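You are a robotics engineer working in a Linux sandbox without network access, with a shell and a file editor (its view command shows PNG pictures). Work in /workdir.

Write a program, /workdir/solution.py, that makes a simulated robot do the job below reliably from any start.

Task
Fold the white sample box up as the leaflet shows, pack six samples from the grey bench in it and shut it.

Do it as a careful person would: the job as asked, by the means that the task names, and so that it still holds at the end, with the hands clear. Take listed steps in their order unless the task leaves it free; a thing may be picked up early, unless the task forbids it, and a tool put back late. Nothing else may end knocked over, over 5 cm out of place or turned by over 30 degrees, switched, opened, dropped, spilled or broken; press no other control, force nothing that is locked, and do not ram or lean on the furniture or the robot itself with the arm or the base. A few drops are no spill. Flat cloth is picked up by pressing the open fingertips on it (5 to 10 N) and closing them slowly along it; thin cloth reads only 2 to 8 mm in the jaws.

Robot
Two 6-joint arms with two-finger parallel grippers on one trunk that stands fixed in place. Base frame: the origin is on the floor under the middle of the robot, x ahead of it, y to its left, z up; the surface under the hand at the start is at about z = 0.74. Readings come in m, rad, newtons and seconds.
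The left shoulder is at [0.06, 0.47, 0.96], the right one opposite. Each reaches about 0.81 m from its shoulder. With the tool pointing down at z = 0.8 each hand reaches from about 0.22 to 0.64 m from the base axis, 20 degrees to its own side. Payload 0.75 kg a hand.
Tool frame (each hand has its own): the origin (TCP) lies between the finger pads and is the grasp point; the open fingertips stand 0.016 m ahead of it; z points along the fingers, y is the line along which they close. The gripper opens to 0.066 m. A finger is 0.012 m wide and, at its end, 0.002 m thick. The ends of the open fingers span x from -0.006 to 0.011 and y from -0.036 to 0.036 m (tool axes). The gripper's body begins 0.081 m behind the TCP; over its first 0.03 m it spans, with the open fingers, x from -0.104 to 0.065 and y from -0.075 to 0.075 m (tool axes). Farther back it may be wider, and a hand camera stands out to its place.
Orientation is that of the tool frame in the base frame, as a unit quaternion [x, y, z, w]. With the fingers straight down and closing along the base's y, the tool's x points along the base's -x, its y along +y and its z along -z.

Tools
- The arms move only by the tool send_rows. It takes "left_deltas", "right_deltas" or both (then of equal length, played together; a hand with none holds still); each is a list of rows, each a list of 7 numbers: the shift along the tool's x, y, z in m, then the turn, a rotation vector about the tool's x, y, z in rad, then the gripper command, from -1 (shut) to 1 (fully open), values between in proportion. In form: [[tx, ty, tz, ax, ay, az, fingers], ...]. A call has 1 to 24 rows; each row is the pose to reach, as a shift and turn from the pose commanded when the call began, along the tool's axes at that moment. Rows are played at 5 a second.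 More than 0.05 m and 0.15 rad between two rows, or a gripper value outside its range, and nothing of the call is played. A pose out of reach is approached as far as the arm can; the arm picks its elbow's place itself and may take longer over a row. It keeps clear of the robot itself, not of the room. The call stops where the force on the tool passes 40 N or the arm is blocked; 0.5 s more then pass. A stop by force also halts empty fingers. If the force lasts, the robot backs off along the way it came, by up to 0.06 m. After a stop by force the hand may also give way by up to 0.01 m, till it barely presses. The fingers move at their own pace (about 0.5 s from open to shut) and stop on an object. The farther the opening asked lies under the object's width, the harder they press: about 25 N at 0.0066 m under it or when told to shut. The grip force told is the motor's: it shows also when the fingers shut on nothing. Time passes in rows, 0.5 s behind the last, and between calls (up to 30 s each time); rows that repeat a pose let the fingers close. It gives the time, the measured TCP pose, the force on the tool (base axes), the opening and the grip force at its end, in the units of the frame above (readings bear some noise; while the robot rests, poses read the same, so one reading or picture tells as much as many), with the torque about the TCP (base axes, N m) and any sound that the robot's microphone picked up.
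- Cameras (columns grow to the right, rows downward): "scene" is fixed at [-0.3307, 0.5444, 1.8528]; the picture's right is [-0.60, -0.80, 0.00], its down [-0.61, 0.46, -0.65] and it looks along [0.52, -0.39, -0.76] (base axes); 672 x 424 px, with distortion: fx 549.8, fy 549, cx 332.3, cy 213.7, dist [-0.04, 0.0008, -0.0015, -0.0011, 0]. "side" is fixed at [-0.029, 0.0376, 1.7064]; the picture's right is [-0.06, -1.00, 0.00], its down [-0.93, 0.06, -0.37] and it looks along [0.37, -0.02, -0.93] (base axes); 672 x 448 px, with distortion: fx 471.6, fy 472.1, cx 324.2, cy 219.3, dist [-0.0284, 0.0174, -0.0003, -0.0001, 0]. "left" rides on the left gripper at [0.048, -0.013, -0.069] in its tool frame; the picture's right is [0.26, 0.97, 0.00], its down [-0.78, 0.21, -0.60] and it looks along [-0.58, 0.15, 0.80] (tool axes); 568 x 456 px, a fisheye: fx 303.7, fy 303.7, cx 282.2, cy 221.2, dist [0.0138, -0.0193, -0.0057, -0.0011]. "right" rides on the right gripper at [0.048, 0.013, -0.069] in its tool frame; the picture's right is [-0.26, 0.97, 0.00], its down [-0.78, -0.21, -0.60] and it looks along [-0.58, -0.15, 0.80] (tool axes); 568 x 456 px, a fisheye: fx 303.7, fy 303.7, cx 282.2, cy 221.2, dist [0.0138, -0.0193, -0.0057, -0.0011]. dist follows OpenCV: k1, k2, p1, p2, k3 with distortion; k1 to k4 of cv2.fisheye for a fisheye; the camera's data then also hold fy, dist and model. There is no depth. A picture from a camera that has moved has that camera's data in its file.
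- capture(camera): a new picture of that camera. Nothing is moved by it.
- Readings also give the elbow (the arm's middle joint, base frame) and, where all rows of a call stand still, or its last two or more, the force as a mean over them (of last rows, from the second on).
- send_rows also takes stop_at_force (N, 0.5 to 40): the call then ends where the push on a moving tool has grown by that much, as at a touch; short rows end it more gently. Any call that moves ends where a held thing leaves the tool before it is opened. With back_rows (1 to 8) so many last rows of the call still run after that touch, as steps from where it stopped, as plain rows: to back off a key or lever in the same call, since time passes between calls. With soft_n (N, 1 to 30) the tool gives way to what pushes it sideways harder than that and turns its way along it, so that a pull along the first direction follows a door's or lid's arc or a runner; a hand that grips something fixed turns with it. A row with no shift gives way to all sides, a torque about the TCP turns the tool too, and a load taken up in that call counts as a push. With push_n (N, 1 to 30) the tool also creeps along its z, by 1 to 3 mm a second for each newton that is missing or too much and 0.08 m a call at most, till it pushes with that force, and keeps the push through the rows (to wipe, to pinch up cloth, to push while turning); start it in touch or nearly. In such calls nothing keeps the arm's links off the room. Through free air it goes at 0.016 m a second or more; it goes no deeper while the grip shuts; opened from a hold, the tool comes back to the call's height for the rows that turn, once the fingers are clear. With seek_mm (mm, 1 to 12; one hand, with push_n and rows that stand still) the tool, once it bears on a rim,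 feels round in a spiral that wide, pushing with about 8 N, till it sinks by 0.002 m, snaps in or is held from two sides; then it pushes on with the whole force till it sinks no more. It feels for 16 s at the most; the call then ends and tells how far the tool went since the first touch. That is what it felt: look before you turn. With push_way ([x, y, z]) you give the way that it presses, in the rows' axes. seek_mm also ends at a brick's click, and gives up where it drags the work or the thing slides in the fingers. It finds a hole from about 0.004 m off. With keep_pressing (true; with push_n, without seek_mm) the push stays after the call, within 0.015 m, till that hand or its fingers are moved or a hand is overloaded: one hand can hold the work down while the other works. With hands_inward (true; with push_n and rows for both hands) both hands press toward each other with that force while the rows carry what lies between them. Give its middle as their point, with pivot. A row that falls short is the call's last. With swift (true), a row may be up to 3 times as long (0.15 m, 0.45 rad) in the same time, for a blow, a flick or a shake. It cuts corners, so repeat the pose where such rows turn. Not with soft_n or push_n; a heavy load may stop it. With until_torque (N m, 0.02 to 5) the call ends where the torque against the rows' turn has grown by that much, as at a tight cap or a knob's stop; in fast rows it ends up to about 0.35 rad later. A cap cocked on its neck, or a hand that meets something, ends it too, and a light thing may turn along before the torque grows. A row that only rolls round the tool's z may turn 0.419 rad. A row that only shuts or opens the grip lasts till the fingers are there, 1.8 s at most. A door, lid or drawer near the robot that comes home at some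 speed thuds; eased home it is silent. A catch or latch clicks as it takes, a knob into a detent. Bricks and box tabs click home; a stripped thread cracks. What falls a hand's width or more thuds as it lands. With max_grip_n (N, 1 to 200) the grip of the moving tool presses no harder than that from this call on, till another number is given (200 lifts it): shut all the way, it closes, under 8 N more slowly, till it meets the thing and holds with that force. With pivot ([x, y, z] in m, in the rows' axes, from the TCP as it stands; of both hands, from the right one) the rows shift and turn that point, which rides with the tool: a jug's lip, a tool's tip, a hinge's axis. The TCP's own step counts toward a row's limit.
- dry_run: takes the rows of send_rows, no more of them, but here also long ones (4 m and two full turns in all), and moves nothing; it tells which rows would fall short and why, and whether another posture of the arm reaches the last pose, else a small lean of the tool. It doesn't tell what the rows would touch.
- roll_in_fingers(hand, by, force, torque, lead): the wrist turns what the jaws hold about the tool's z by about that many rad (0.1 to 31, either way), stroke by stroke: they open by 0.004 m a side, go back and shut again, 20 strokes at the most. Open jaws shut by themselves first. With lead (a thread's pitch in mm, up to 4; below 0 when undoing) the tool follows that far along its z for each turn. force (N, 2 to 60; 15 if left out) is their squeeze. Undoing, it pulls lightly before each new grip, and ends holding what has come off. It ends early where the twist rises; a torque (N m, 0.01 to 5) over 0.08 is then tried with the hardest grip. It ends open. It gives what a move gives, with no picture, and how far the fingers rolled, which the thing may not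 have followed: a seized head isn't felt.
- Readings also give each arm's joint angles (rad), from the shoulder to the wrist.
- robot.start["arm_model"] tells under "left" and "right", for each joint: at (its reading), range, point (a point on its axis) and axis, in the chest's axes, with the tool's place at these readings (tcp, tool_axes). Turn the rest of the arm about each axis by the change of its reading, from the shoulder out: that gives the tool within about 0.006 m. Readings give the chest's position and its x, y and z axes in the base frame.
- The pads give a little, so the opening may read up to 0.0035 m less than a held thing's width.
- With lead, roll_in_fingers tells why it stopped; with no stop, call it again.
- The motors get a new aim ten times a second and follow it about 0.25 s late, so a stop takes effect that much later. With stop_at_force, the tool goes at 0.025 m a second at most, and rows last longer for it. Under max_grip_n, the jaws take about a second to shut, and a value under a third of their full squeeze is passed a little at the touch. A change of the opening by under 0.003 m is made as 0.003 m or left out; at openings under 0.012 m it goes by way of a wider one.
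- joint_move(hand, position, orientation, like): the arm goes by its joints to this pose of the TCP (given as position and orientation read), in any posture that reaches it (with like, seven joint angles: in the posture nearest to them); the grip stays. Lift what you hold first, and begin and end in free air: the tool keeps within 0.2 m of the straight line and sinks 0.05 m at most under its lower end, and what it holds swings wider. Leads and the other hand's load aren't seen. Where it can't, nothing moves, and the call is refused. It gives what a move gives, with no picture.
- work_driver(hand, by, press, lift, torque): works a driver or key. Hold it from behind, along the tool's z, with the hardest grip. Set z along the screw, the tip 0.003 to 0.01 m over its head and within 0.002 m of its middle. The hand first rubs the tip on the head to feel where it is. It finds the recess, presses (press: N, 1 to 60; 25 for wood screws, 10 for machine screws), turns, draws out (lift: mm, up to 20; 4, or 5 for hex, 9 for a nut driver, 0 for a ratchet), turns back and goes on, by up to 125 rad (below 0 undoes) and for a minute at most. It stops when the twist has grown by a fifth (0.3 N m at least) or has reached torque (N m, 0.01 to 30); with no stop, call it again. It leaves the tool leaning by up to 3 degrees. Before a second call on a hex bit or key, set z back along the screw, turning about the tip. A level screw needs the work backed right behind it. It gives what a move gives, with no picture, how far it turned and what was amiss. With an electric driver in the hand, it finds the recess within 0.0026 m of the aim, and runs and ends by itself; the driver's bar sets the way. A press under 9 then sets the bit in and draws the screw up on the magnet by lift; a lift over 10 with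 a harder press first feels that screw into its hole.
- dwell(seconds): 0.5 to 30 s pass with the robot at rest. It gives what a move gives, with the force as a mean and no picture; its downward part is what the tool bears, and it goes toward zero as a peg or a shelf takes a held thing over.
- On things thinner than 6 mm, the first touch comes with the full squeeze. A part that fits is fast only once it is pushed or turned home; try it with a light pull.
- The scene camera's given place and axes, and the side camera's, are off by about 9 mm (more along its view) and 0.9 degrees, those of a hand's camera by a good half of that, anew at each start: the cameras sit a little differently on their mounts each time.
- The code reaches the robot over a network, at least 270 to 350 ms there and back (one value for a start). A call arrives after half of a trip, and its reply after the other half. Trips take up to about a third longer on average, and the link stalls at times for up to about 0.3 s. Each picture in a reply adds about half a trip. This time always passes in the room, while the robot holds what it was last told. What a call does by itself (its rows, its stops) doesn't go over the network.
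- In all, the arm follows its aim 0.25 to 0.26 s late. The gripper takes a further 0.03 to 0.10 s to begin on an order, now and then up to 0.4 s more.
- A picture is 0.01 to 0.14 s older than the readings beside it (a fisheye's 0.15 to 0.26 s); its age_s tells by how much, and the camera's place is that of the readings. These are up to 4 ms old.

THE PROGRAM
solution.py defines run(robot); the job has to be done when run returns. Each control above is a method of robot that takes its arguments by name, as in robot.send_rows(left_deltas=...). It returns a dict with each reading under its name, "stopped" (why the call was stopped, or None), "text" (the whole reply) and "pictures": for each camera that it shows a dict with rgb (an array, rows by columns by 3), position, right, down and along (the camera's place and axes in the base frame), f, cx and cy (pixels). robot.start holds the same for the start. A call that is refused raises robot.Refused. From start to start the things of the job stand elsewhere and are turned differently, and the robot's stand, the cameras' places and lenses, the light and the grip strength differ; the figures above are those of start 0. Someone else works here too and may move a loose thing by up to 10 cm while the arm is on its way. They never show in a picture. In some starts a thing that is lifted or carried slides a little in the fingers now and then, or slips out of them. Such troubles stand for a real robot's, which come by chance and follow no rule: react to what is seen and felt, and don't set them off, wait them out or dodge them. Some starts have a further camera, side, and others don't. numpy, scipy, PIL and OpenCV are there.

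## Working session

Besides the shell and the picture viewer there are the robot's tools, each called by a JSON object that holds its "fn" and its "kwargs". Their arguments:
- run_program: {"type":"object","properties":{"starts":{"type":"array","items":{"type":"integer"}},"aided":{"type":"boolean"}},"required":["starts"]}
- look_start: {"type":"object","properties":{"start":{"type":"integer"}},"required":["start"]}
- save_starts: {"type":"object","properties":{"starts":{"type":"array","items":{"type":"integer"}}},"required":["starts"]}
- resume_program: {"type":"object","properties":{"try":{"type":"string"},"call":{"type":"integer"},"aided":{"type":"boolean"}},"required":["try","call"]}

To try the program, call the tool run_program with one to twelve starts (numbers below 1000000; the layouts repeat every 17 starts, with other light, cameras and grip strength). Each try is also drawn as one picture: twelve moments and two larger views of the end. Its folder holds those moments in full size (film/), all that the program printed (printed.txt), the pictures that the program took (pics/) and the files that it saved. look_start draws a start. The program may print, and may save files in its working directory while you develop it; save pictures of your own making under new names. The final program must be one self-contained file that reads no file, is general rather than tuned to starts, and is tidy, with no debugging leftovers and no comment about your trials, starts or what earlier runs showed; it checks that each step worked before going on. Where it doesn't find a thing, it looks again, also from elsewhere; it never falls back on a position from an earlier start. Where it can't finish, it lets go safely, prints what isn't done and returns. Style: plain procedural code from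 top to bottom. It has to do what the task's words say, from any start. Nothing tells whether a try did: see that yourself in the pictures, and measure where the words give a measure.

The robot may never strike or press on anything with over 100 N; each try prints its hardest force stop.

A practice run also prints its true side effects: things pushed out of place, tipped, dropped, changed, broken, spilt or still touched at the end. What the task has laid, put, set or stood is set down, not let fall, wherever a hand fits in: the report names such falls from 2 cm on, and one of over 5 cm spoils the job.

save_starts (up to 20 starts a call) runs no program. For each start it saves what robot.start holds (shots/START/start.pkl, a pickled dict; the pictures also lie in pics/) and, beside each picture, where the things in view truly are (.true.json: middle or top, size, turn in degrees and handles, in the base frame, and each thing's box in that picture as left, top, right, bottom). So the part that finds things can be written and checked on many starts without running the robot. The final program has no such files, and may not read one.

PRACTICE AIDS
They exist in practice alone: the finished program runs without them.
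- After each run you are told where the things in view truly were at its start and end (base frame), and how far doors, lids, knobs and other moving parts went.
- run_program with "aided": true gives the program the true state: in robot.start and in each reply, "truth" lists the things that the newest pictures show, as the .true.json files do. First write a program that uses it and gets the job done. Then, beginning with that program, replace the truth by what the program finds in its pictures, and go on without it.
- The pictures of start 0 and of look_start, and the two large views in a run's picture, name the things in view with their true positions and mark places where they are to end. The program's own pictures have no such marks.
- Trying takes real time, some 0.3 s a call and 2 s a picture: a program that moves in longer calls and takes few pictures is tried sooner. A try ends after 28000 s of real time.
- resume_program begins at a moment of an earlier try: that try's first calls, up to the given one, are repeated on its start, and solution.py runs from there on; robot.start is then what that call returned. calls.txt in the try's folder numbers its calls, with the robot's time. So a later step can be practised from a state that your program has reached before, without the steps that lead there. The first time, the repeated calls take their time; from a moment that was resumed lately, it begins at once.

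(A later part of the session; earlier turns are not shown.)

```bash
cd /workdir && cat src/bb_find.py src/c_move.py src/d_look.py | head -c 29800
```

```text
# ---------------------------------------------------------------- finding things

CELL = 0.002
GRID = np.stack(np.meshgrid(np.arange(0.05, 0.85, CELL), np.arange(-0.55, 0.75, CELL), indexing="ij"), -1)
SAMPLE = np.array([0.046, 0.056, 0.018])


def from_above(pic, image, height=0.0, coarse=1):
    """An image of this camera laid out on a level plane over the bench; zero where it isn't seen."""
    grid = GRID[::coarse, ::coarse]
    pixels = project(pic, eye_of(pic, S["x"])[0], np.dstack([grid, np.full(grid.shape[:2], BENCH + height)]))
    return cv2.remap(image.astype(np.float32), np.nan_to_num(pixels, nan=-9).astype(np.float32), None, cv2.INTER_LINEAR)


def warmth_of(pic):
    """The log of red over blue: lowest on the bench, higher on card and highest on wood."""
    colour = cv2.GaussianBlur(pic["rgb"].astype(np.float32), (0, 0), 0.8) + 8
    return np.log(colour[..., 0] / colour[..., 2])


def search_box(pics, reach, turned):
    """Put the box where its low parts cover most card and least bench, within so many m and degrees of where it was."""
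    grid, levels = GRID[::3, ::3], []
    for pic in pics:
        light, warmth = pic["grey"] / pic["white"], warmth_of(pic)
        warmth -= np.percentile(warmth[light > 0.25], 15)
        level = np.maximum(np.interp(light, [0.5, 0.68], [-1, 1]), np.interp(warmth, [0.08, 0.16], [-1, 1])) * np.interp(light, [0.12, 0.25], [0, 1])
        level = from_above(pic, level, coarse=3)
        levels.append(level * ~hidden(pic, given_pose(pic)[:3, 3], np.c_[grid.reshape(-1, 2), np.full(level.size, BENCH)]).reshape(level.shape))
    centre, best = box_pose()[:3, 3], (-np.inf,)
    for yaw in np.degrees(rotvec(box_pose()[:3, :3])[2]) + np.arange(-turned, turned + 1, 4):
        frames, score = panel_frames(frame(turn(Z, yaw), centre), fold_angles()), 0
        for pic, level in zip(pics, levels):
            eye, shapes = given_pose(pic)[:3, 3], np.zeros((2, 141, 141), np.float32)
            for name in NAMES:
                corners = put(frames[name], np.c_[np.array(PANELS[name][3]) * MM, np.zeros(len(PANELS[name][3]))])
                shadow = eye + (corners - eye) * ((BENCH - eye[2]) / np.minimum(corners[:, 2:] - eye[2], -0.02))
                cv2.fillPoly(shapes[int(corners[:, 2].max() > BENCH + 0.07)], [np.round((shadow - centre)[:, 1::-1] / (3 * CELL) + 70).astype(np.int32)], 1)
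            ring = (cv2.dilate(shapes[0], np.ones((9, 9))) - shapes[0]) * (1 - shapes[1])
            score = score + cv2.filter2D(level, -1, shapes[0] - ring, borderType=cv2.BORDER_CONSTANT)
        score[(grid[..., 0] > 0.63) | (np.linalg.norm(grid - centre[:2], axis=2) > reach)] = -np.inf
        cell = np.unravel_index(score.argmax(), score.shape)
        best = max(best, (score[cell], yaw, *grid[cell]))
    S["x"][SLOT["box"]] = [0, 0, np.radians(best[1]), best[2], best[3], 0]
    forget_box(0.018, 4)


def forget_box(shift, degrees):
    """The box may have slid and turned by about this much."""
    loosen(SLOT["box"], [0, 0, np.radians(degrees), shift, shift, 0])


def wood_in(pic, least):
    """How much each pixel looks like wood rather than bench, card or robot, from 0 to 1. Wood is at least that much warmer."""
    warmth, red = warmth_of(pic), cv2.GaussianBlur(pic["rgb"][..., 0].astype(np.float32), (0, 0), 0.8)
    lit = (pic["grey"] > 0.25 * pic["white"]) & (warmth < np.percentile(warmth, 70))
    least = np.interp(pic["grey"] / np.median(pic["grey"][lit]), [0.5, 0.75, 1.3, 1.55], [0.2, least, least, 0.2])
    return np.clip((warmth - np.median(warmth[lit])) / least - 1, 0, 1) * np.clip((red - 18) / 8, 0, 1)


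def shows(pic, T):
    """Whether a sample lying there would be near enough and in the picture."""
    eye, points = eye_of(pic, S["x"])[0], put(T, SAMPLE * [(x, y, 1) for x in (-0.3, 0.3) for y in (-0.3, 0.3)])
    seen = np.isfinite(sample(pic["grey"], project(pic, eye, points))) & ~hidden(pic, eye[:3, 3], points)
    return seen.all() and np.linalg.norm(T[:3, 3] - eye[:3, 3]) < 0.38


def samples_in(pic, least=0.72):
    """The labelled wooden blocks in a picture, best match first, as frames on the bench with x across their short side.

    Once a sample has tumbled at the tray, blocks near it count without a label, too."""
    area, tops, sides = np.s_[50:330, 30:400], [], []
    for wood in (wood_in(pic, 0.2), wood_in(pic, 0.05)):
        tops.append(from_above(pic, wood, SAMPLE[2])[area])
        sides.append(np.minimum(tops[-1], from_above(pic, wood)[area]))
    bright = from_above(pic, pic["grey"], SAMPLE[2])[area]
    pale = np.clip((bright / (cv2.medianBlur(bright.astype(np.uint8), 61) + 10.0) - 0.9) / 0.5, 0, 1).astype(np.float32) * (1 - tops[0])
    offsets = np.moveaxis(np.mgrid[-23:24, -23:24], 0, -1) * CELL
    best, yaws, (x, y) = np.zeros(pale.shape), np.zeros(pale.shape), np.moveaxis(GRID[area], -1, 0)
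    near_box = np.linalg.norm(GRID[area] - box_pose()[:2, 3], axis=2) < 0.18
    for yaw in range(0, 360, 5):
        across, along = np.moveaxis(offsets @ turn(Z, yaw)[:2, :2], -1, 0)
        outside = np.maximum(abs(across) - SAMPLE[0] / 2, abs(along) - SAMPLE[1] / 2)
        body, label, ring = (np.float32(mask / mask.sum()) for mask in (
            (outside < 0) & (along < 0.008), (abs(across) < 0.018) & (abs(along - 0.0165) < 0.006), (outside > 0) & (outside < 0.008)))
        score = np.max([cv2.filter2D(top, -1, body - 0.3 * label) - 1.3 * cv2.filter2D(side, -1, ring) for top, side in zip(tops, sides)], 0)
        score *= np.sqrt(np.clip(cv2.filter2D(pale, -1, label - ring) / 0.6, 0, 1))
        if S["tumbled"]:
            whole = np.float32((outside < 0) / (outside < 0).sum())
            score = np.maximum(score, near_box * (cv2.filter2D(tops[1], -1, whole) - cv2.filter2D(sides[1], -1, ring) - 0.1))
        yaws[score > best], best = yaw, np.maximum(best, score)
    best[(x > 0.64) & (y > -0.12) | (x > 0.58) & (y > 0.1)] = 0
    found = []
    while best.max() > least:
        cell = np.unravel_index(best.argmax(), best.shape)
        found.append(frame(turn(Z, yaws[cell]), [x[cell], y[cell], BENCH]))
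        best[np.hypot(x - x[cell], y - y[cell]) < 0.052] = 0
    return [T for T in found if shows(pic, T)]


# ---------------------------------------------------------------- moving

def joint_lags(hand, q):
    """How far each joint sags under the arm's weight, and how far its friction holds it back, in rad."""
    frames = chain(hand, q)
    points = np.array([frames[1][:3, 3], frames[2][:3, 3], frames[4][:3, 3], put(frames[6], [-0.015, 0, -0.1])])
    weights = np.array([4.0, 6.1, 6.9, 6.1])
    load = np.zeros(6)
    for j, first in ((1, 0), (2, 1), (3, 3), (4, 3)):
        load[j] = np.cross(weights[first:] @ (points[first:] - frames[j][:3, 3]), -Z) @ frames[j][:3, :3] @ AXES[j] * SIGN[hand][j]
    return load * [0, 0.0026, 0.0025, 0.012, 0.012, 0], [0.0035, 0.003, 0.004, 0.002, 0.002, 0.005] + abs(load) * [0, 0.0013, 0.0013, 0, 0, 0]


def note(reply):
    S["reply"] = reply
    S["clicks"] += str(reply.get("heard")).count("click")
    for hand in HANDS:
        q = np.delete(reply[hand + "_joint angles"], 2)
        S["q"][hand] = joints_for(hand, frame(chain(hand, q)[-1][:3, :3], reply[hand + "_position"] + S["tcp_fix"][hand] @ chain(hand, q)[-1][:3, :3].T), q)
    return reply


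def begin(robot):
    start = robot.start
    S.update(robot=robot, q={}, aim={}, goal={}, drag={}, strain={}, mount={}, tcp_fix={}, opening={}, pins={}, doubts={}, lost=True, adrift=set(HANDS), packed=set(), tumbled=False, clicks=0)
    begin_estimate()
    for hand in HANDS:
        model = start["arm_model"][hand]
        q = np.delete(model["at"], 2)
        T = chain(hand, q)[-1]
        S["mount"][hand] = inv(T) @ given_pose(start["pictures"][hand])
        S["tcp_fix"][hand] = (T[:3, 3] - model["tcp"] - start["chest position"]) @ T[:3, :3]
        S["q"][hand], S["goal"][hand], S["opening"][hand] = q, q, JAW
        S["drag"][hand] = S["strain"][hand] = np.zeros(6)
    S["reply"] = start


def solve(hand, T, like):
    """The joint readings at which the tool truly is at T."""
    q = joints_for(hand, T, like)
    for _ in range(3):
        q = joints_for(hand, T @ inv(true_tool(hand, q)) @ chain(hand, q)[-1], q)
    return q


def where(hand):
    return true_tool(hand, S["q"][hand])


def meant(hand):
    return true_tool(hand, S["goal"][hand])


def told(hand, q):
    """The pose to command for joint angles q."""
    return chain(hand, q)[-1] @ frame(p=-S["tcp_fix"][hand])


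def swing(hand, T):
    """Go to T by the joints, through free air. After this the commanded pose is known exactly."""
    q = solve(hand, T, S["goal"][hand])
    aim = told(hand, q - joint_lags(hand, q)[0])
    S["adrift"].discard(hand)
    note(S["robot"].joint_move(hand=hand, position=aim[:3, 3].tolist(), like=np.insert(q, 2, 0).tolist(),
                               orientation=Rotation.from_matrix(aim[:3, :3]).as_quat().tolist()))
    S["aim"][hand], S["goal"][hand], S["drag"][hand], S["strain"][hand] = aim, q, np.zeros(6), np.zeros(6)


def between(A, B, step=0.025, degrees=6):
    count = int(max(np.linalg.norm(B[:3, 3] - A[:3, 3]) / step, np.degrees(np.linalg.norm(rotvec(A[:3, :3].T @ B[:3, :3]))) / degrees)) + 1
    return [blend(A, B, (k + 1) / count) for k in range(count)]


def row(T, opening=None, force=None, at=None):
    """One row: the tool's true pose, the jaws' opening, and a force that the hand is to exert at a point."""
    return T, opening, np.zeros(6) if force is None else np.r_[np.cross(put(T, TIP) if at is None else at, force), force]


def grip_of(hand):
    return np.clip(2 * S["opening"][hand] / JAW - 1, -1, 1)


def command(hand, T, opening, wrench):
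    """The pose and grip to command for a row. It leads the joints' sag and friction, and the force asked for."""
    q = solve(hand, T, S["goal"][hand])
    strain = GIVE * SIGN[hand] * [wrench @ twists(F)[:, :3] @ axis for F, axis in zip(chain(hand, q), AXES)]
    S["drag"][hand] = np.clip(S["drag"][hand] + (q + strain - S["goal"][hand] - S["strain"][hand]) / 0.002, -1, 1)
    S["goal"][hand], S["strain"][hand] = q, strain
    S["opening"][hand] = S["opening"][hand] if opening is None else opening
    sag, friction = joint_lags(hand, q)
    return told(hand, q + strain - sag + 0.9 * friction * S["drag"][hand]), grip_of(hand)


BODY = np.array([(x, y, z) for z, xs, ys in ((-76, (-22, 22), (-75, 75)), (-69, (65,), (-25, 25)), (-85, (-104,), (-22, 22)))
                 for x in xs for y in ys]) * MM


def body_gap(T):
    """How far the hand's body keeps from the bench and from the robot's platform."""
    x, _, z = put(T, BODY).T
    return min((z - BENCH).min(), np.maximum(x - 0.18, z - 0.83).min())


def send(steps, **options):
    """Send the first of these steps, {hand: (pose, grip)}, as rows. Gives the reply and the step that each row leads to."""
    rows, leads, last = {hand: [] for hand in steps[0]}, [], dict(S["aim"])
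    for k, step in enumerate(steps):
        parts = max(len(between(last[hand], aim, 0.048, 8.4)) for hand, (aim, _) in step.items())
        if len(leads) + parts > 24:
            break
        for hand, (aim, grip) in step.items():
            deltas = [inv(S["aim"][hand]) @ blend(last[hand], aim, (i + 1) / parts) for i in range(parts)]
            rows[hand] += [[*D[:3, 3].tolist(), *rotvec(D[:3, :3]).tolist(), float(grip)] for D in deltas]
            last[hand] = aim
        leads += [k] * parts
    expect(leads, "an arm would have to swing too far at once")
    reply = note(S["robot"].send_rows(**{hand + "_deltas": rows[hand] for hand in rows}, **options))
    S["aim"] = last
    return reply, leads


def follow(steps, **options):
    """Send these steps while a hand that pins keeps pressing. A stop is a setback, unless only a held thing slipped out."""
    moving, steps = set(steps[0]), [dict(S["pins"], **step) for step in steps]
    while steps:
        reply, leads = send(steps, **options)
        done = leads[-1] + 1
        if reply["stopped"] or any("out of reach" in key for key in reply):
            for hand in HANDS if reply["stopped"] else moving:
                S["aim"][hand] = told(hand, S["q"][hand] - joint_lags(hand, S["q"][hand])[0])
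                S["adrift"].add(hand)
            if "left the tool" not in str(reply["stopped"]):
                for hand in set(HANDS) - set(S["pins"]) | moving:
                    S["goal"][hand], S["strain"][hand] = S["q"][hand], np.zeros(6)
                raise Setback(reply["stopped"] or "a pose was out of reach")
            done = leads[max(0, int(re.search(r"row (\d+)", reply["text"]).group(1)) - 2)]
        steps = steps[done:]


def play(paths, **options):
    """Play rows, {hand: [row, ...]}."""
    expect(all(body_gap(T) > min(0.004, body_gap(meant(hand)) - 0.002) for hand in paths for T, _, _ in paths[hand]), "a hand would come too low")
    follow([{hand: command(hand, *path[min(k, len(path) - 1)]) for hand, path in paths.items()}
            for k in range(max(len(path) for path in paths.values()))], **options)


def toward(hand, T, opening=None, step=0.01):
    """Rows that lead straight to T."""
    return [row(P, opening) for P in between(meant(hand), T, step)]


def move(hand, T, opening=None, step=0.02):
    play({hand: toward(hand, T, opening, step)})


def settle(hand, T, within=0.0008, tries=3):
    """Bring the fingertips to T against the joints' friction."""
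    for _ in range(tries):
        if np.linalg.norm(put(where(hand), TIP) - put(T, TIP)) < within:
            break
        q = solve(hand, T, S["goal"][hand])
        miss = q - S["q"][hand]
        sag, friction = joint_lags(hand, q)
        lead = joints_for(hand, S["aim"][hand] @ frame(p=S["tcp_fix"][hand]), q) - S["q"][hand] + sag
        way = np.sign(miss) * (abs(miss) > 0.0008)
        lead = np.where(way == 0, lead, way * np.maximum(lead * way, 0.8 * friction))
        S["goal"][hand], S["drag"][hand] = q, np.clip(lead / friction, -1, 1)
        follow([{hand: (told(hand, q - sag + lead), grip_of(hand))}] * 2)


def picture(name):
    return prepare(name, S["robot"].capture(camera=name)["pictures"][name])


def pose_at(point, along, closing):
    """The tool pose with the middle of its fingertips at a point, its fingers and its jaws in these directions."""
    z = unit(along)
    y = unit(np.asarray(closing, float) - z * np.dot(closing, z))
    R = np.array([np.cross(y, z), y, z]).T
    return frame(R, point - R @ TIP)


def view_pose(hand, target, distance, along, closing):
    """The tool pose whose camera has the target a little above the middle of its picture."""
    R = pose_at(target, along, closing)[:3, :3]
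    return frame(R, target - R @ (S["mount"][hand][:3, 3] + distance * unit(S["mount"][hand][:3, :3] @ [0, -0.25, 1])))


def finger_at(point, along, closing, opening):
    """The tool pose with the inner edge of one fingertip at a point; the other finger lies toward `closing`."""
    T = pose_at(point, along, closing)
    return shifted(T, T[:3, 1] * opening / 2)


def flipped(T, stalk):
    """The same grip, turned so that the side with the long camera stalk faces that way."""
    if T[:3, 0] @ stalk <= 0:
        return T
    return pose_at(put(T, TIP), T[:3, 2], -T[:3, 1])


def travel(hand, T, opening=None, height=0.09):
    """Up, across by the joints with the fingertips at least this high, and down to T."""
    start = meant(hand)
    up, over = (shifted(P, Z * max(0, BENCH + height - put(P, TIP)[2])) for P in (start, T))
    a, b = solve(hand, up, S["goal"][hand]), solve(hand, over, None)
    across = [true_tool(hand, q) for q in np.linspace(a, b, 13)]
    count = max(len(between(P, Q, 0.04 / 12, 7.5 / 12)) for P, Q in zip(across, across[1:]))
    across = [true_tool(hand, q) for q in np.linspace(a, b, count + 1)[1:]]
    across = [shifted(P, Z * max(0, BENCH + height - put(P, TIP)[2])) for P in across]
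    rows = [row(P) for P in between(start, up, 0.02)]
    if hand in S["adrift"]:
        play({hand: rows})
        swing(hand, up)
        rows = []
    play({hand: rows + [row(P, opening) for P in across + between(over, T, 0.02)]})


def own_side(hand):
    return np.sign(SHOULDER[hand][1])


def outward(hand, point):
    """The level direction from a hand's shoulder to a point."""
    return unit((point - SHOULDER[hand]) * [1, 1, 0])


def reach_slack(hand, T):
    q = solve(hand, T, None)
    return slack(q) - 20 * np.linalg.norm(true_tool(hand, q)[:3, 3] - T[:3, 3])


def withdraw(hand):
    """Take a hand out of the way, over the lid if that stands up."""
    T = pose_at([0.33, 0.38 * own_side(hand), 0.98], -Z, Y)
    if len(between(meant(hand), T)) > 1 or hand in S["adrift"]:
        travel(hand, T, height=0.22 if hand == "left" and fold_angles()["back wall"] > 10 else 0.09)


def make_room(hand):
    """Withdraw the other hand, unless it holds the box."""
    for other in set(HANDS) - {hand} - set(S["pins"]):
        withdraw(other)


def keep_pressing(hand):
    """From now on this hand's last row is repeated in every call."""
    S["pins"][hand] = S["aim"][hand], grip_of(hand)


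def let_go(hand, back=0.03):
    """Stop pressing, open the jaws and draw the fingers back the way they point."""
    pressed = S["pins"].pop(hand, None) and S["opening"][hand] > S["reply"][hand + "_width"] - 0.003
    T, loose = meant(hand), min(JAW, S["reply"][hand + "_width"] + 0.02)
    rows = [row(T)] * 2 + [row(T, loose)] * 3 * (not pressed)
    play({hand: rows + [row(P) for P in between(T, T @ frame(p=-Z * back), 0.012)]}, max_grip_n=200)


# ---------------------------------------------------------------- looking at the box

def on_box(x, y, z=0):
    return put(box_pose(), np.array([x, y, z]) * MM)


def box_way(x, y, z=0):
    return box_pose()[:3, :3] @ unit([x, y, z])


def ray(out, degrees):
    """The direction that many degrees up and over from `out`."""
    return out * np.cos(np.radians(degrees)) + Z * np.sin(np.radians(degrees))


def angle_of(name):
    return fold_angles()[name]


def panel(name, changes=()):
    """The frame of a panel, with some folds at other angles."""
    return panel_frames(box_pose(), dict(fold_angles(), **dict(changes)))[name]


def on_panel(name, x, y, changes=()):
    """Where a point of the blank's underside (mm) is, and the direction in which its panel folds."""
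    T = panel(name, changes)
    return put(T, [x * MM, y * MM, 0]), T[:3, 2]


def set_box(T, shift, degrees):
    S["x"][SLOT["box"]] = [0, 0, rotvec(T[:3, :3])[2], *T[:2, 3], 0]
    forget_box(shift, degrees)


def doubt(names, choices):
    """What is done next may leave these folds at any of these angles."""
    S["doubts"][tuple(names)] = list(choices)


def look(camera, doubts=None, share=0.5):
    """Take a picture and bring the estimate into line with it, if that share of the box's edges matches.

    In a passing look, without doubts, a poor match is a setback only if it shows much and the box was free to move."""
    pic = picture(camera)
    result = match_box(pic, doubts or {})
    good = result["good"]
    if good.sum() >= max(20, share * len(good)):
        accept(result)
    else:
        expect(doubts is None and (len(good) < 60 or good.mean() > 0.25 or S["pins"]), "the box is not as I expected it")
    return pic


def check_folds(camera):
    """Look, and settle the folds that are in doubt."""
    pic = look(camera, S["doubts"])
    S["doubts"] = {}
    return pic


def hover(hand, x, y, distance, height):
    """Bring a hand's camera over this part of the box, as steeply as the arm's reach allows."""
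    target = on_box(x, y, 20)
    out = outward(hand, target)
    poses = (view_pose(hand, target, distance, -Z + lean * out, np.cross(Z, out)) for lean in np.arange(-0.2, 1.5, 0.1))
    T = next((T for T in poses if reach_slack(hand, T) > 0.25), None)
    expect(T is not None, "the box is out of reach")
    make_room(hand)
    travel(hand, T, JAW, height)


def inspect(hand, x, y):
    hover(hand, x, y, 0.23, 0.09)
    return check_folds(hand)


def find_box():
    """Look for the box from high above. If it is lost, search the whole bench with all cameras first."""
    if S["lost"]:
        set_box(frame(p=[0.42, 0.1, BENCH]), 0, 0)
        search_box([picture(name) for name in S["robot"].start["pictures"]], 0.6, 60)
    S["lost"] = True
    hand = "left" if on_box(0, 0)[1] > -0.08 else "right"
    hover(hand, 0, 20, 0.33, 0.22)
    search_box([picture(hand)], 0.12, 24)
    check_folds(hand)
    S["lost"] = False


def survey(again):
    """Find the blank, and learn from it and from the fingertips where the hands and cameras truly are."""
    def view(hand, T):
        travel(hand, T, JAW)
        pic = look(hand, {}, 0.75 - 0.08 * again)
        S["calibrated"][hand] = S["calibrated"][hand] or match_fingers(pic)

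    if not again:
        S["calibrated"] = {hand: match_fingers(prepare(hand, S["robot"].start["pictures"][hand])) for hand in HANDS}
        for hand in HANDS:
            swing(hand, where(hand))
        withdraw("right")
        find_box()
    for target, along, closing in (((0, 0), (0, 0, -1), Y), ((0, 30), (0, -0.3, -1), X), ((-20, 20), (0.4, 0, -1), X + Y), ((0, 0), (0, -0.2, -1), Y - X)):
        view("left", view_pose("left", on_box(*target), 0.21, along, closing))
    withdraw("left")
    for along, closing in (((0.3, 0.6, -1), Y - X), ((0.2, 0.7, -1), Y), ((0.3, 0.4, -1), 0.3 * Y - X)):
        T = view_pose("right", on_box(0, -110), 0.25, along, closing)
        while reach_slack("right", T) < 0.1:
            T = shifted(T, -0.02 * outward("right", T[:3, 3]))
        view("right", T)
    expect(all(S["calibrated"].values()), "a hand's camera does not show its fingertips well")
```

```bash
cd /workdir && cat src/e_samples.py src/f_tray.py | head -c 29800
```

```text
# ---------------------------------------------------------------- samples

def leaflet_gap(T):
    """How far the hand's body keeps from where the leaflet may stand."""
    x, y, z = put(T, BODY).T
    return np.maximum(0.585 + 0.55 * (z - BENCH) - x, -0.12 - y).min()


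def in_box(T):
    return (abs(put(inv(box_pose()), T[:3, 3])[:2]) < [0.095, 0.08]).all()


def find_samples(count=6):
    """That many samples on the bench, from as many views as it takes."""
    found = []
    for x, y in ((0.46, -0.12), (0.36, -0.06), (0.56, -0.05), (0.56, -0.31), (0.42, -0.3), (0.64, -0.2), (0.46, 0.03), (0.32, -0.2), (0.32, 0.02)):
        target = np.array([x, y, BENCH])
        out = outward("right", target)
        travel("right", view_pose("right", target, 0.3, -Z + 0.1 * out, np.cross(Z, out)), JAW)
        pic = picture("right")
        seen = [T for T in samples_in(pic) if not in_box(T)]
        found = seen + [F for F in found if not shows(pic, F) and all(np.linalg.norm(F[:3, 3] - T[:3, 3]) > 0.035 for T in seen)]
        if len(found) == count:
            return found
    raise Setback(f"I see {len(found)} samples on the bench, not {count}")


def sample_grip(sample, others, height):
    """The handiest grip on a sample, as a pose in its frame; None if it is out of reach."""
    best, grip = 0, None
    for yaw in (0, 90, 180, 270):
        for lean in range(-30, 31, 10):
            for roll in (-8, 0, 8):
                R = turn(Z, yaw) @ turn(X, lean) @ turn(Y, roll)
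                G = pose_at(Z * height, -R[:, 2], R[:, 0])
                T = sample @ G
                fingers = put(T, [TIP + Y * 0.037, TIP - Y * 0.037])
                free = min([(abs(put(inv(O), fingers))[:, :2] - SAMPLE[:2] / 2).max(1).min() for O in others], default=1)
                score = 100 - abs(lean) / 2 - 2 * abs(roll) - 20 * (yaw % 180 > 0) - 5000 * max(0, 0.01 - free) - 40 * (T[0, 0] > 0)
                if score > best and min(body_gap(T), leaflet_gap(T)) > 0.015 and reach_slack("right", T) > 0.08:
                    best, grip = score, G
    return grip


def holding():
    return 0.038 < S["reply"]["right_width"] < 0.06 and S["reply"]["right_grasp_force"] > 5


def pick(sample, grip):
    """Take a sample with the right hand, after a last look at it. False if it has gone or was missed."""
    travel("right", shifted(sample @ grip, Z * 0.06), JAW, 0.07)
    seen = [T for T in samples_in(picture("right"), 0.5) if np.linalg.norm(T[:3, 3] - sample[:3, 3]) < 0.03]
    if not seen:
        return False
    T = S["taken"] = (seen[0] if seen[0][:3, 0] @ sample[:3, 0] > 0 else seen[0] @ frame(turn(Z, 180))) @ grip
    wide = 0.056 if in_box(T) else JAW
    play({"right": toward("right", shifted(T, Z * 0.025), wide, 0.015) + [row(shifted(T, Z * up)) for up in (0.018, 0.011, 0.005, 0, 0)]})
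    settle("right", T, 0.0015, 2)
    play({"right": [row(T, 0)] * 4})
    if not holding():
        play({"right": [row(T, wide)] * 2})
    return holding()


def set_down(T, height):
    """Carry the held sample to a tool pose and let go. False if it was lost on the way."""
    travel("right", shifted(T, Z * 0.012), height=height)
    held, width = holding(), S["reply"]["right_width"]
    if held:
        play({"right": [row(shifted(T, Z * 0.005)), row(T), row(T, force=-3 * Z), row(T, force=-3 * Z)] + [row(T, min(JAW, width + 0.01))] * 3})
    return held


def park(sample, others):
    """Move a sample to a free spot on the right. Gives its new place, or None if it has to be looked for again."""
    grip = sample_grip(sample, others, 0.008)
    if grip is None:
        slide({"right": sample[:3, 3] + Z * SAMPLE[2]}, frame(p=-outward("right", sample[:3, 3]) * 0.07), 7, 0.016)
    elif pick(sample, grip):
        spots = [frame(turn(Z, yaw), [x, y, BENCH]) for y in (-0.375, -0.295) for x in (0.59, 0.51, 0.43, 0.35) for yaw in (0, 180, 90, 270)]
        place = next((P for P in spots if all(np.linalg.norm(P[:3, 3] - T[:3, 3]) > 0.072 for T in others)
                      and reach_slack("right", P @ grip) > 0.1 and (P @ grip)[0, 0] < 0.5), None)
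        expect(place is not None, "there is no room to put a sample aside")
        if set_down(place @ grip, 0.045):
            return place
    return None


def clear_bench(again):
    """Put the samples aside, so that the box can come to where both hands reach it."""
    samples = find_samples()
    for _ in range(20):
        samples.sort(key=lambda T: np.linalg.norm(T[:3, 3] - [0.4, -0.35, BENCH]))
        todo = [T for T in samples if T[1, 3] > -0.28]
        if not todo:
            S["samples"] = samples
            return
        others = [T for T in samples if T is not todo[0]]
        place = park(todo[0], others)
        samples = find_samples() if place is None else others + [place]
    raise Setback("the samples could not be put aside")


# ---------------------------------------------------------------- holding and sliding the box

def tips_on(hand, point, twist=0.0):
    """Both fingertips on a level face, with the hand leaning toward its shoulder as far as its reach needs."""
    lean = np.arcsin(np.clip((np.linalg.norm((point - SHOULDER[hand])[:2]) - 0.52) / 0.216, 0.1, 0.72))
    out = turn(Z, twist) @ outward(hand, point)
    return pose_at(point + Z * 0.005 * np.sin(lean), ray(out, np.degrees(lean) - 90), np.cross(Z, out))


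def slide(spots, motion, press, opening=JAW):
    """Press fingertips on something, {hand: point}, and carry them through a motion along the bench and a little beyond, as they slip."""
    ends = {}
    for hand, start in spots.items():
        way = put(motion, start) - start
        end = start + way + (0.1 * way + unit(way) * min(0.008, np.linalg.norm(way))) * (len(spots) - 0.85)
        twist = np.degrees(rotvec(motion[:3, :3])[2] - np.arcsin(np.cross(outward(hand, start), outward(hand, end))[2]))
        ends[hand] = tips_on(hand, start, -twist / 2), tips_on(hand, end, twist / 2), (0.55 * unit(way) - Z) * press
        travel(hand, shifted(ends[hand][0], Z * 0.025), opening)
    count, paths = max(len(between(A, B, 0.012, 2.5)) for A, B, _ in ends.values()), {}
    for hand, (A, B, drag) in ends.items():
        rows = [row(shifted(A, Z * up)) for up in (0.017, 0.01, 0.005, 0.002, 0)] + [row(A, force=-Z * press * k) for k in (0.5, 1, 1)]
        rows += [row(blend(A, B, t), force=drag) for t in np.linspace(0, 1, count + 1)[1:]]
        paths[hand] = rows + [row(B, force=drag)] * 2 + [row(B, force=-Z * press)] + [row(shifted(B, Z * up)) for up in (0, 0.01, 0.025)]
    play(paths)


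def shift_box(x, y):
    """Slide the box square to the robot, with its base's middle at x, y. Turning it takes both hands."""
    for _ in range(8):
        centre, askew = on_box(0, 0), abs(box_way(1, 0)[1]) > 0.06
        if not askew and (abs(centre[:2] - [x, y]) < [0.008, 0.012]).all():
            return
        if centre[1] < 0.15 and (askew or abs(centre[1] - y) > 0.05):
            spots, goal = {"left": on_box(0, 190, 3), "right": on_box(0, -45, 3)}, frame(p=[x, y, BENCH])
        else:
            spots, goal = {"left": on_box(0, 45, 3)}, frame(box_pose()[:3, :3], [min(x, centre[0]) if askew else x, y, BENCH])
        motion = goal @ inv(box_pose())
        slide(spots, motion, 11)
        set_box(blend(box_pose(), goal, 0.85), 0.012, 3 + 12 * abs(motion[0, 1]))
        inspect("left", 0, 30)
    raise Setback("the box would not slide into place")


def pin(hand, x, y, z, lean, press, opening=0.06, stalk=-1, roll=0):
    """Hold the card down with the fingertips; the hand leans toward its own side."""
    def pose():
        side = own_side(hand)
        along = turn(box_way(0, 1), roll) @ turn(box_way(-side, 0), lean) @ -Z
        return flipped(pose_at(on_box(x, y, z + 5 * np.sin(np.radians(lean))), along, box_way(1, 0)), stalk * side * Y)

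    if hand not in S["pins"]:
        make_room(hand)
        travel(hand, shifted(pose(), Z * (0.02 if opening else 0.05)), 0.06)
        look(hand)
        rows = [row(meant(hand), opening)] * 3 * (not opening) + toward(hand, pose(), step=0.007)
        play({hand: rows + [row(pose(), force=-Z * press * k) for k in (0.3, 0.6, 1)]})
        keep_pressing(hand)


def unpin(hand):
    del S["pins"][hand]
    T = meant(hand)
    play({hand: [row(T, force=-Z * 8), row(T)] + [row(shifted(T, Z * up)) for up in (0.008, 0.02)]})


# ---------------------------------------------------------------- the sides

STARTED = 6


def rub_up(hand, name, edge, hinge, top, stalk, lean=0, follow=0.9):
    """Carry a point of a panel's free edge up about a crease by `top` degrees, and down again.

    The jaws shut with little force, so that one fingertip bears steadily on the edge."""
    width = 0.048

    def rub(angle, opening=0.0, lift=0.0, down=0.0):
        out, pivot = box_way(*np.subtract(edge, hinge)), on_box(*hinge, 1.5)
        tip = on_panel(name, *edge)[0]
        tip[2] = max(tip[2] - 0.008, BENCH + (0.1 + 5 * np.sin(np.radians(lean))) * MM) + lift * MM
        force = (ray(out, angle + 90) * min(angle / 12, 1) * 0.25 / ((tip - pivot) @ out) - ray(out, angle) * 5) * (opening == 0)
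        tip, R = put(about(pivot, np.cross(out, Z), angle), tip), turn(np.cross(out, Z), follow * angle)
        T = flipped(finger_at(tip, R @ turn(box_way(-own_side(hand), 0), lean) @ ray(out, 263), R @ -out, width), stalk)
        return row(T, opening, force - Z * down, tip)

    wide = width + 0.008
    travel(hand, *rub(0, wide, 30)[:2], height=0.07)
    look(hand)
    above = rub(0, wide, 5)[0]
    move(hand, above, step=0.01)
    settle(hand, above)
    for side in SIDES:
        doubt([side], range(0, 48, 2))
    flat = on_panel(name, *edge)[0][2] < BENCH + 0.004
    play({hand: [rub(0, wide, 2), rub(0, wide)] + [rub(0, wide, down=2 * flat)] * 2})
    play({hand: [rub(0, down=2 * flat)] * 4}, max_grip_n=4)
    if flat:
        play({hand: [rub(0, down=down) for down in (10, 20, 20)]})
    play({hand: [rub(0, down=down * flat) for down in (10, 4, 0)] + [rub(angle) for angle in np.linspace(0, top / 3, 7)[1:]]})
    if S["reply"][hand + "_width"] > 0.004:
        play({hand: [rub(angle) for angle in np.linspace(top / 3, top, 9)[1:]]})
        play({hand: [rub(angle) for angle in np.linspace(top, 2, 10)[1:]]})
    T = meant(hand)
    play({hand: [row(T, JAW)] * 3 + [row(shifted(T, Z * 0.02))]}, max_grip_n=200)
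    forget_box(0.002, 1)


def start_sides(again):
    """No finger gets under a flat side. Tip the blank up about each side's crease, which leaves that side raised a little."""
    if min(map(angle_of, SIDES)) < STARTED:
        shift_box(0.409, 0.128)
    if angle_of("left side") < STARTED:
        pin("right", -93, 10, 3, 35, 22, 0, roll=-12)
        rub_up("left", "right side", (141.4, 60), (-96.5, 60), 40, Y)
        unpin("right")
        set_fold("left side", 15, 5)
        inspect("left", 0, 0)
        expect(angle_of("left side") >= STARTED, "the near side stayed flat")
    if angle_of("right side") < STARTED:
        pin("left", 93, 20, 3, 25, 22, 0)
        rub_up("right", "left side", (-141.4, -55), (96.5, -55), 40, Y, 25, 0)
        withdraw("right")
        unpin("left")
        set_fold("left side", 30, 10)
        set_fold("right side", 15, 5)
        inspect("left", 0, 0)
        expect(angle_of("right side") >= STARTED, "the far side stayed flat")


def press_over(name, press):
    """Push a raised side over, almost flat, with the inner face of one left finger. It springs back to upright."""
    across, opening, top = (1 if "right" in name else -1), 0.05, 166

    def push(angle, force=0.0, gap=0.0):
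        out, origin, lean = box_way(across, 0), on_box(96.5 * across, 40, 1.5), np.interp(angle, [30, 90], [10 * (across > 0), 0])
        reach = np.interp(angle, [70, 100], [min(12, 45 * np.sin(np.radians(first)) - 0.5 - 0.08 * lean), 11])
        tip = origin + (ray(out, angle) * 45 + ray(out, angle - 90) * 1.5 - ray(out, max(angle, 85)) * reach + out * gap) * MM
        T = flipped(finger_at(tip, turn(box_way(-1, 0), lean) @ ray(out, np.interp(angle, [30, 90], [262, 269])), -out, opening), Y)
        return row(T, opening, ray(out, np.interp(angle, [15, 40, 60, 180], [175, 150, 155, 270])) * force, tip)

    first = angle_of(name)
    travel("left", shifted(push(first, gap=6)[0], Z * 0.04), opening)
    look("left")
    first, ears = angle_of(name), [ear for ear in FOLDS if PANELS[ear][0] == name]
    doubt([name] + ears, stages((0, 0, 0), (72, 0, 0), (94, -43, -43), (100, -43, -43), step=2.5))
    rows = toward("left", push(first, gap=6)[0]) + [push(first, gap=6), push(first, gap=2), push(first, 3), push(first, 6)]
    play({"left": rows + [push(angle, 7) for angle in np.arange(first, 90, 6)]})
    play({"left": [push(angle, 5) for angle in np.linspace(max(first, 90), 135, 10)]})
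    play({"left": [push(angle, np.interp(angle, [135, 152, top], [5, 8, press])) for angle in np.linspace(139, top, 14)]})
    play({"left": [push(top, press)] * 20})
    play({"left": [push(angle, 5 * (angle - 90) / (top - 90)) for angle in np.linspace(top, 80, 10)]})
    move("left", shifted(meant("left"), Z * 0.04), step=0.015)
    set_fold(name, 90, 4)
    for ear in ears:
        set_fold(ear, -39, 5)
    forget_box(0.001, 0.5)


def fold_sides(again):
    for name in SIDES[::-1]:
        if angle_of(name) < 85:
            pin("right", 0, -68, 3, 42, 24)
            press_over(name, 18 + 2 * again)
    if "right" in S["pins"]:
        unpin("right")
    inspect("left", 0, 0)
    expect(min(map(angle_of, SIDES)) > 84 - 2 * again, "a side does not stand upright")


# ---------------------------------------------------------------- ears and the double front wall

# corners of the last 28 mm of a finger
FINGER = np.array([(3.5 + way * (5 + 0.34 * back), -thick, 16 - back) for back in (0, 28) for way in (-1, 1) for thick in (0.087 * back, 1.5 + 0.45 * back)]) * MM


def sweep_ear(hand, name, top, stalk):
    """Swing an ear in with one fingertip, low down. A side that is still free gives way under that and is pushed upright again."""
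    across, along = (1 if "right" in name else -1), (1 if "back" in name else -1)
    opening, fingers = 0.062, turn(box_way(-own_side(hand), 0), 26) @ -Z

    def push(angle, force=0.0, gap=0.0):
        spot, inward = on_panel(name, across * 110, along * 123, {name: angle})
        T = finger_at(spot, fingers, box_way(-across, 0), opening)
        corners = put(T, FINGER - Y * opening / 2)
        return row(flipped(shifted(T, -inward * (((corners - spot) @ inward).max() + gap)), stalk * own_side(hand) * Y), opening, inward * force)

    def push_side(x, z, force):
        T = finger_at(on_box(across * x, along * 45, z), fingers, box_way(-across, 0), opening)
        return row(flipped(T, stalk * own_side(hand) * Y), opening, box_way(-across, 0) * force)

    travel(hand, shifted(push(angle_of(name), gap=0.01)[0], -fingers * 0.05), opening)
    look(hand)
    first = angle_of(name)
    doubt([name], range(-50, 100, 3))
    move(hand, shifted(push(first, gap=0.01)[0], -fingers * 0.045))
    rows = toward(hand, push(first, gap=0.01)[0], step=0.012) + [push(first, gap=0.005)]
    play({hand: rows + [push(angle, 1.5) for angle in np.arange(first, 60, 8)]})
    play({hand: [push(angle, 1.5) for angle in np.linspace(max(first, 60), top, 12)] + [push(top, 1.5)]})
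    play({hand: [push(angle) for angle in np.linspace(top, 85, 5)] + [row(shifted(push(75)[0], Z * up)) for up in (0.015, 0.03, 0.05)]})
    if name in FRONT_EARS:
        stops = (60, 64, 0), (112, 64, 0), (112, 50, 0), (112, 35, 0), (106, 35, 0), (101, 35, 2), *[(97, 35, 4)] * 3, (102, 35, 0), (108, 35, 0), (108, 64, 0)
        play({hand: [push_side(*p) for p in stages(*stops, step=20)]})
    set_fold(name, 0.55 * top - 4, 5)
    set_fold(PANELS[name][0], 89, 3)
    forget_box(0.001, 0.5)


def pin_base():
    if "left" not in S["pins"]:
        if min(map(angle_of, FRONT_EARS)) < 60 or len(between(box_pose(), frame(p=[0.395, -0.03, BENCH]), 0.025, 8)) > 1:
            shift_box(0.395, -0.03)
        pin("left", 0, 45, 3, 40, 23)


def fold_front_ears(again):
    for name in FRONT_EARS:
        if angle_of(name) < 68:
            pin_base()
            sweep_ear("right", name, 163 + 2 * again, -1)
    inspect("right", 0, -90)
    expect(min(map(angle_of, FRONT_EARS)) > 66, "a front ear did not stay in")


def front_state():
    """The front wall's angle, and that of the inner wall against it."""
    return angle_of("front wall"), angle_of("wall top") + angle_of("inner wall")


def start_front(top):
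    """Tip the tray up about the front crease by its near side, which leaves the front wall raised a little."""
    def grip():
        return flipped(pose_at(on_box(-96.5, 20, 24), turn(box_way(-1, 0), 40) @ -Z, box_way(1, 0)), -Y)

    pin("right", 0, -78, 3, 35, 22, 0)
    unpin("left")
    travel("left", grip() @ frame(p=-Z * 0.045), 0.036)
    look("left")
    T = grip()
    play({"left": toward("left", T) + [row(T)] + [row(T, 0)] * 4})
    expect(0.0008 < S["reply"]["left_width"] < 0.005, "I missed the near side")
    doubt(["front wall"], range(0, 24, 2))
    tipped = [row(about(on_box(0, -81.5, 1.5), box_way(1, 0), angle) @ about(put(T, TIP), box_way(1, 0), -0.2 * angle) @ T, 0, Z * min(2, angle / 5))
              for angle in np.linspace(0, top, 14)]
    play({"left": tipped + tipped[-1:] * 4})
    play({"left": tipped[::-1]})
    let_go("left", 0.045)
    set_fold("front wall", 0.45 * (top - 13), 4)
    forget_box(0.003, 1)
    unpin("right")


def roll_front():
    """Raise the front wall and roll the inner wall over the ears with the leading finger, till the jaws stand astride both."""
    def push(front, roll, force=0.0, gap=0.0):
        out, angle, top = box_way(0, -1), front + roll, np.clip(roll - 13, roll / 2, 90)
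        edge, inward = on_panel("inner wall", 0, -175.5, zip(FRONT, (front, top, roll - top)))
        lean = np.interp(angle, [30, 90], [32, 0])
        slope = max(angle, 114 - lean)
        reach = min(np.interp(angle, [180, 225], [0.013, 0.01]), (edge[2] - BENCH - 0.0025) / max(0.1, np.sin(np.radians(min(slope, 90)))))
        tip = edge - ray(out, slope) * reach + out * gap - inward * np.interp(angle, [180, 240], [0.001, 0])
        opening = np.clip((on_box(0, -83.5) - tip) @ out + np.interp(angle, [150, 200, 222], [0.016, 0.013, 0.002]), 0, JAW) * (angle > 130)
        T = flipped(finger_at(tip, ray(out, 270 - lean), out, opening), X)
        return row(T, opening, ray(out, 180 + front - np.interp(angle, [30, 90], [30, 0])) * force, tip)

    travel("right", shifted(push(*front_state(), gap=0.008)[0], Z * 0.03), 0)
    look("right", {("front wall",): angle_of("front wall") + np.arange(-8, 9)})
    first = front_state()
    stops = [first] + [stop for stop in ((35, 22), (40, 60), (50, 85), (70, 85), (87, 85), (89, 110), (90, 135)) if sum(stop) > sum(first)]
    rows = toward("right", push(*first, gap=0.008)[0], step=0.008) + [push(*first, gap=gap) for gap in (0.008, 0.004, 0)] + [push(*first, 4)]
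    play({"right": rows + [push(*p, 4) for p in stages(*stops[:2], step=4)]})
    play({"right": [push(*p, 4) for p in stages(*stops[1:], step=5)]})


def astride(width, tilt, height, front=90, opening=None, down=0.0, pull=0.0):
    """The right hand's outer finger on the front wall, that high up it, and the other one over the inner wall."""
    out = box_way(0, -1)
    tip = on_box(0, -81.5, 1.5) + (ray(out, front) * (height - 1.5) + ray(out, front - 90) * 2) * MM
    T = flipped(finger_at(tip, ray(out, 270 - tilt), -out, width * MM), X)
    return row(T, width * MM if opening is None else opening, out * pull - Z * down)


def reroll_front():
    """Bring a front wall that has been rolled before, and has sprung back, between the jaws again."""
    travel("right", shifted(astride(62, 30, 36, 35)[0], Z * 0.04), 0.062)
    look("right")
    rows = toward("right", astride(62, 30, 36, 35)[0]) + [astride(62, 30, 36, front) for front in np.linspace(35, 90, 12)]
    play({"right": rows + [astride(*p, down=2) for p in stages((62, 30, 36), (44, 24, 35), (38, 8, 28), (35, -2, 25), step=4)]})


def latch():
    """Pinch the double wall together low down and tilt the hand, so that the tabs ride over the base to their slots."""
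    for height, pull in ((13, 4), (12, 7), (11, 9), (11, 9)):
        play({"right": [astride(*p, down=5) for p in stages((33, -2, 24), (28, -2, height), step=3)] + [astride(28, -2, height, down=5)] * 2})
        play({"right": [astride(width, tilt, height, 90, 0, 2, pull) for width, tilt in ((24, -2), (20, -2), (18, -2), (15, 1), (13, 4), (11, 8), (11, 8))]})
        if S["reply"]["right_width"] < 0.012:
            break
    expect(0.006 < S["reply"]["right_width"] < 0.012, "the inner wall did not come down")
    play({"right": [astride(11, tilt, 12, 90, 0) for tilt in (2, -3, -8)] + [astride(11, -4, 16, 90, 0.025)] * 3})
    move("right", shifted(meant("right"), Z * 0.06), step=0.015)
    for name, angle in zip(SIDES + FRONT_EARS + FRONT, (90, 90, 90, 90, 90, 82, 97)):
        set_fold(name, angle, 5 if angle != 90 else 1.5)
    forget_box(0.001, 0.5)


def pin_wall_top(press=22):
    pin("right", 0, -76, 48, 0, press, stalk=1)


def fold_front(again):
    pin_base()
    if on_panel("inner wall", 0, -175.5)[0][2] < BENCH + 0.006:
        start_front(40)
        pin_base()
        inspect("right", 0, -110)
        expect(on_panel("inner wall", 0, -175.5)[0][2] > BENCH + 0.006, "the front wall stayed flat")
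    rolls = stages((0, 0), (34, 12), (52, 25), (50, 40), (40, 70), (55, 75), step=4) + [(92, 2)]
    doubt(FRONT, [(front, *roll) for front in range(8, 57, 4) for roll in rolls] + [(90, 80, 100), (90, 90, 90)])
    if sum(front_state()) < 130:
        roll_front()
    else:
        reroll_front()
    latch()
    pin_wall_top(22 + 2 * min(again, 2))
    for name in FRONT:
        set_fold(name, 90, 1.5)
    expect(S["clicks"] >= 2 or again > 1, "the tabs did not click")
    unpin("left")


def fold_back_ears(again):
    for name in BACK_EARS:
        if angle_of(name) < 80:
            pin_wall_top()
            sweep_ear("left", name, 168 + 2 * again, 1)
    inspect("left", 0, 110)
    expect(min(map(angle_of, BACK_EARS)) > 79, "a back ear did not stay in")
    if "right" in S["pins"]:
        unpin("right")
```

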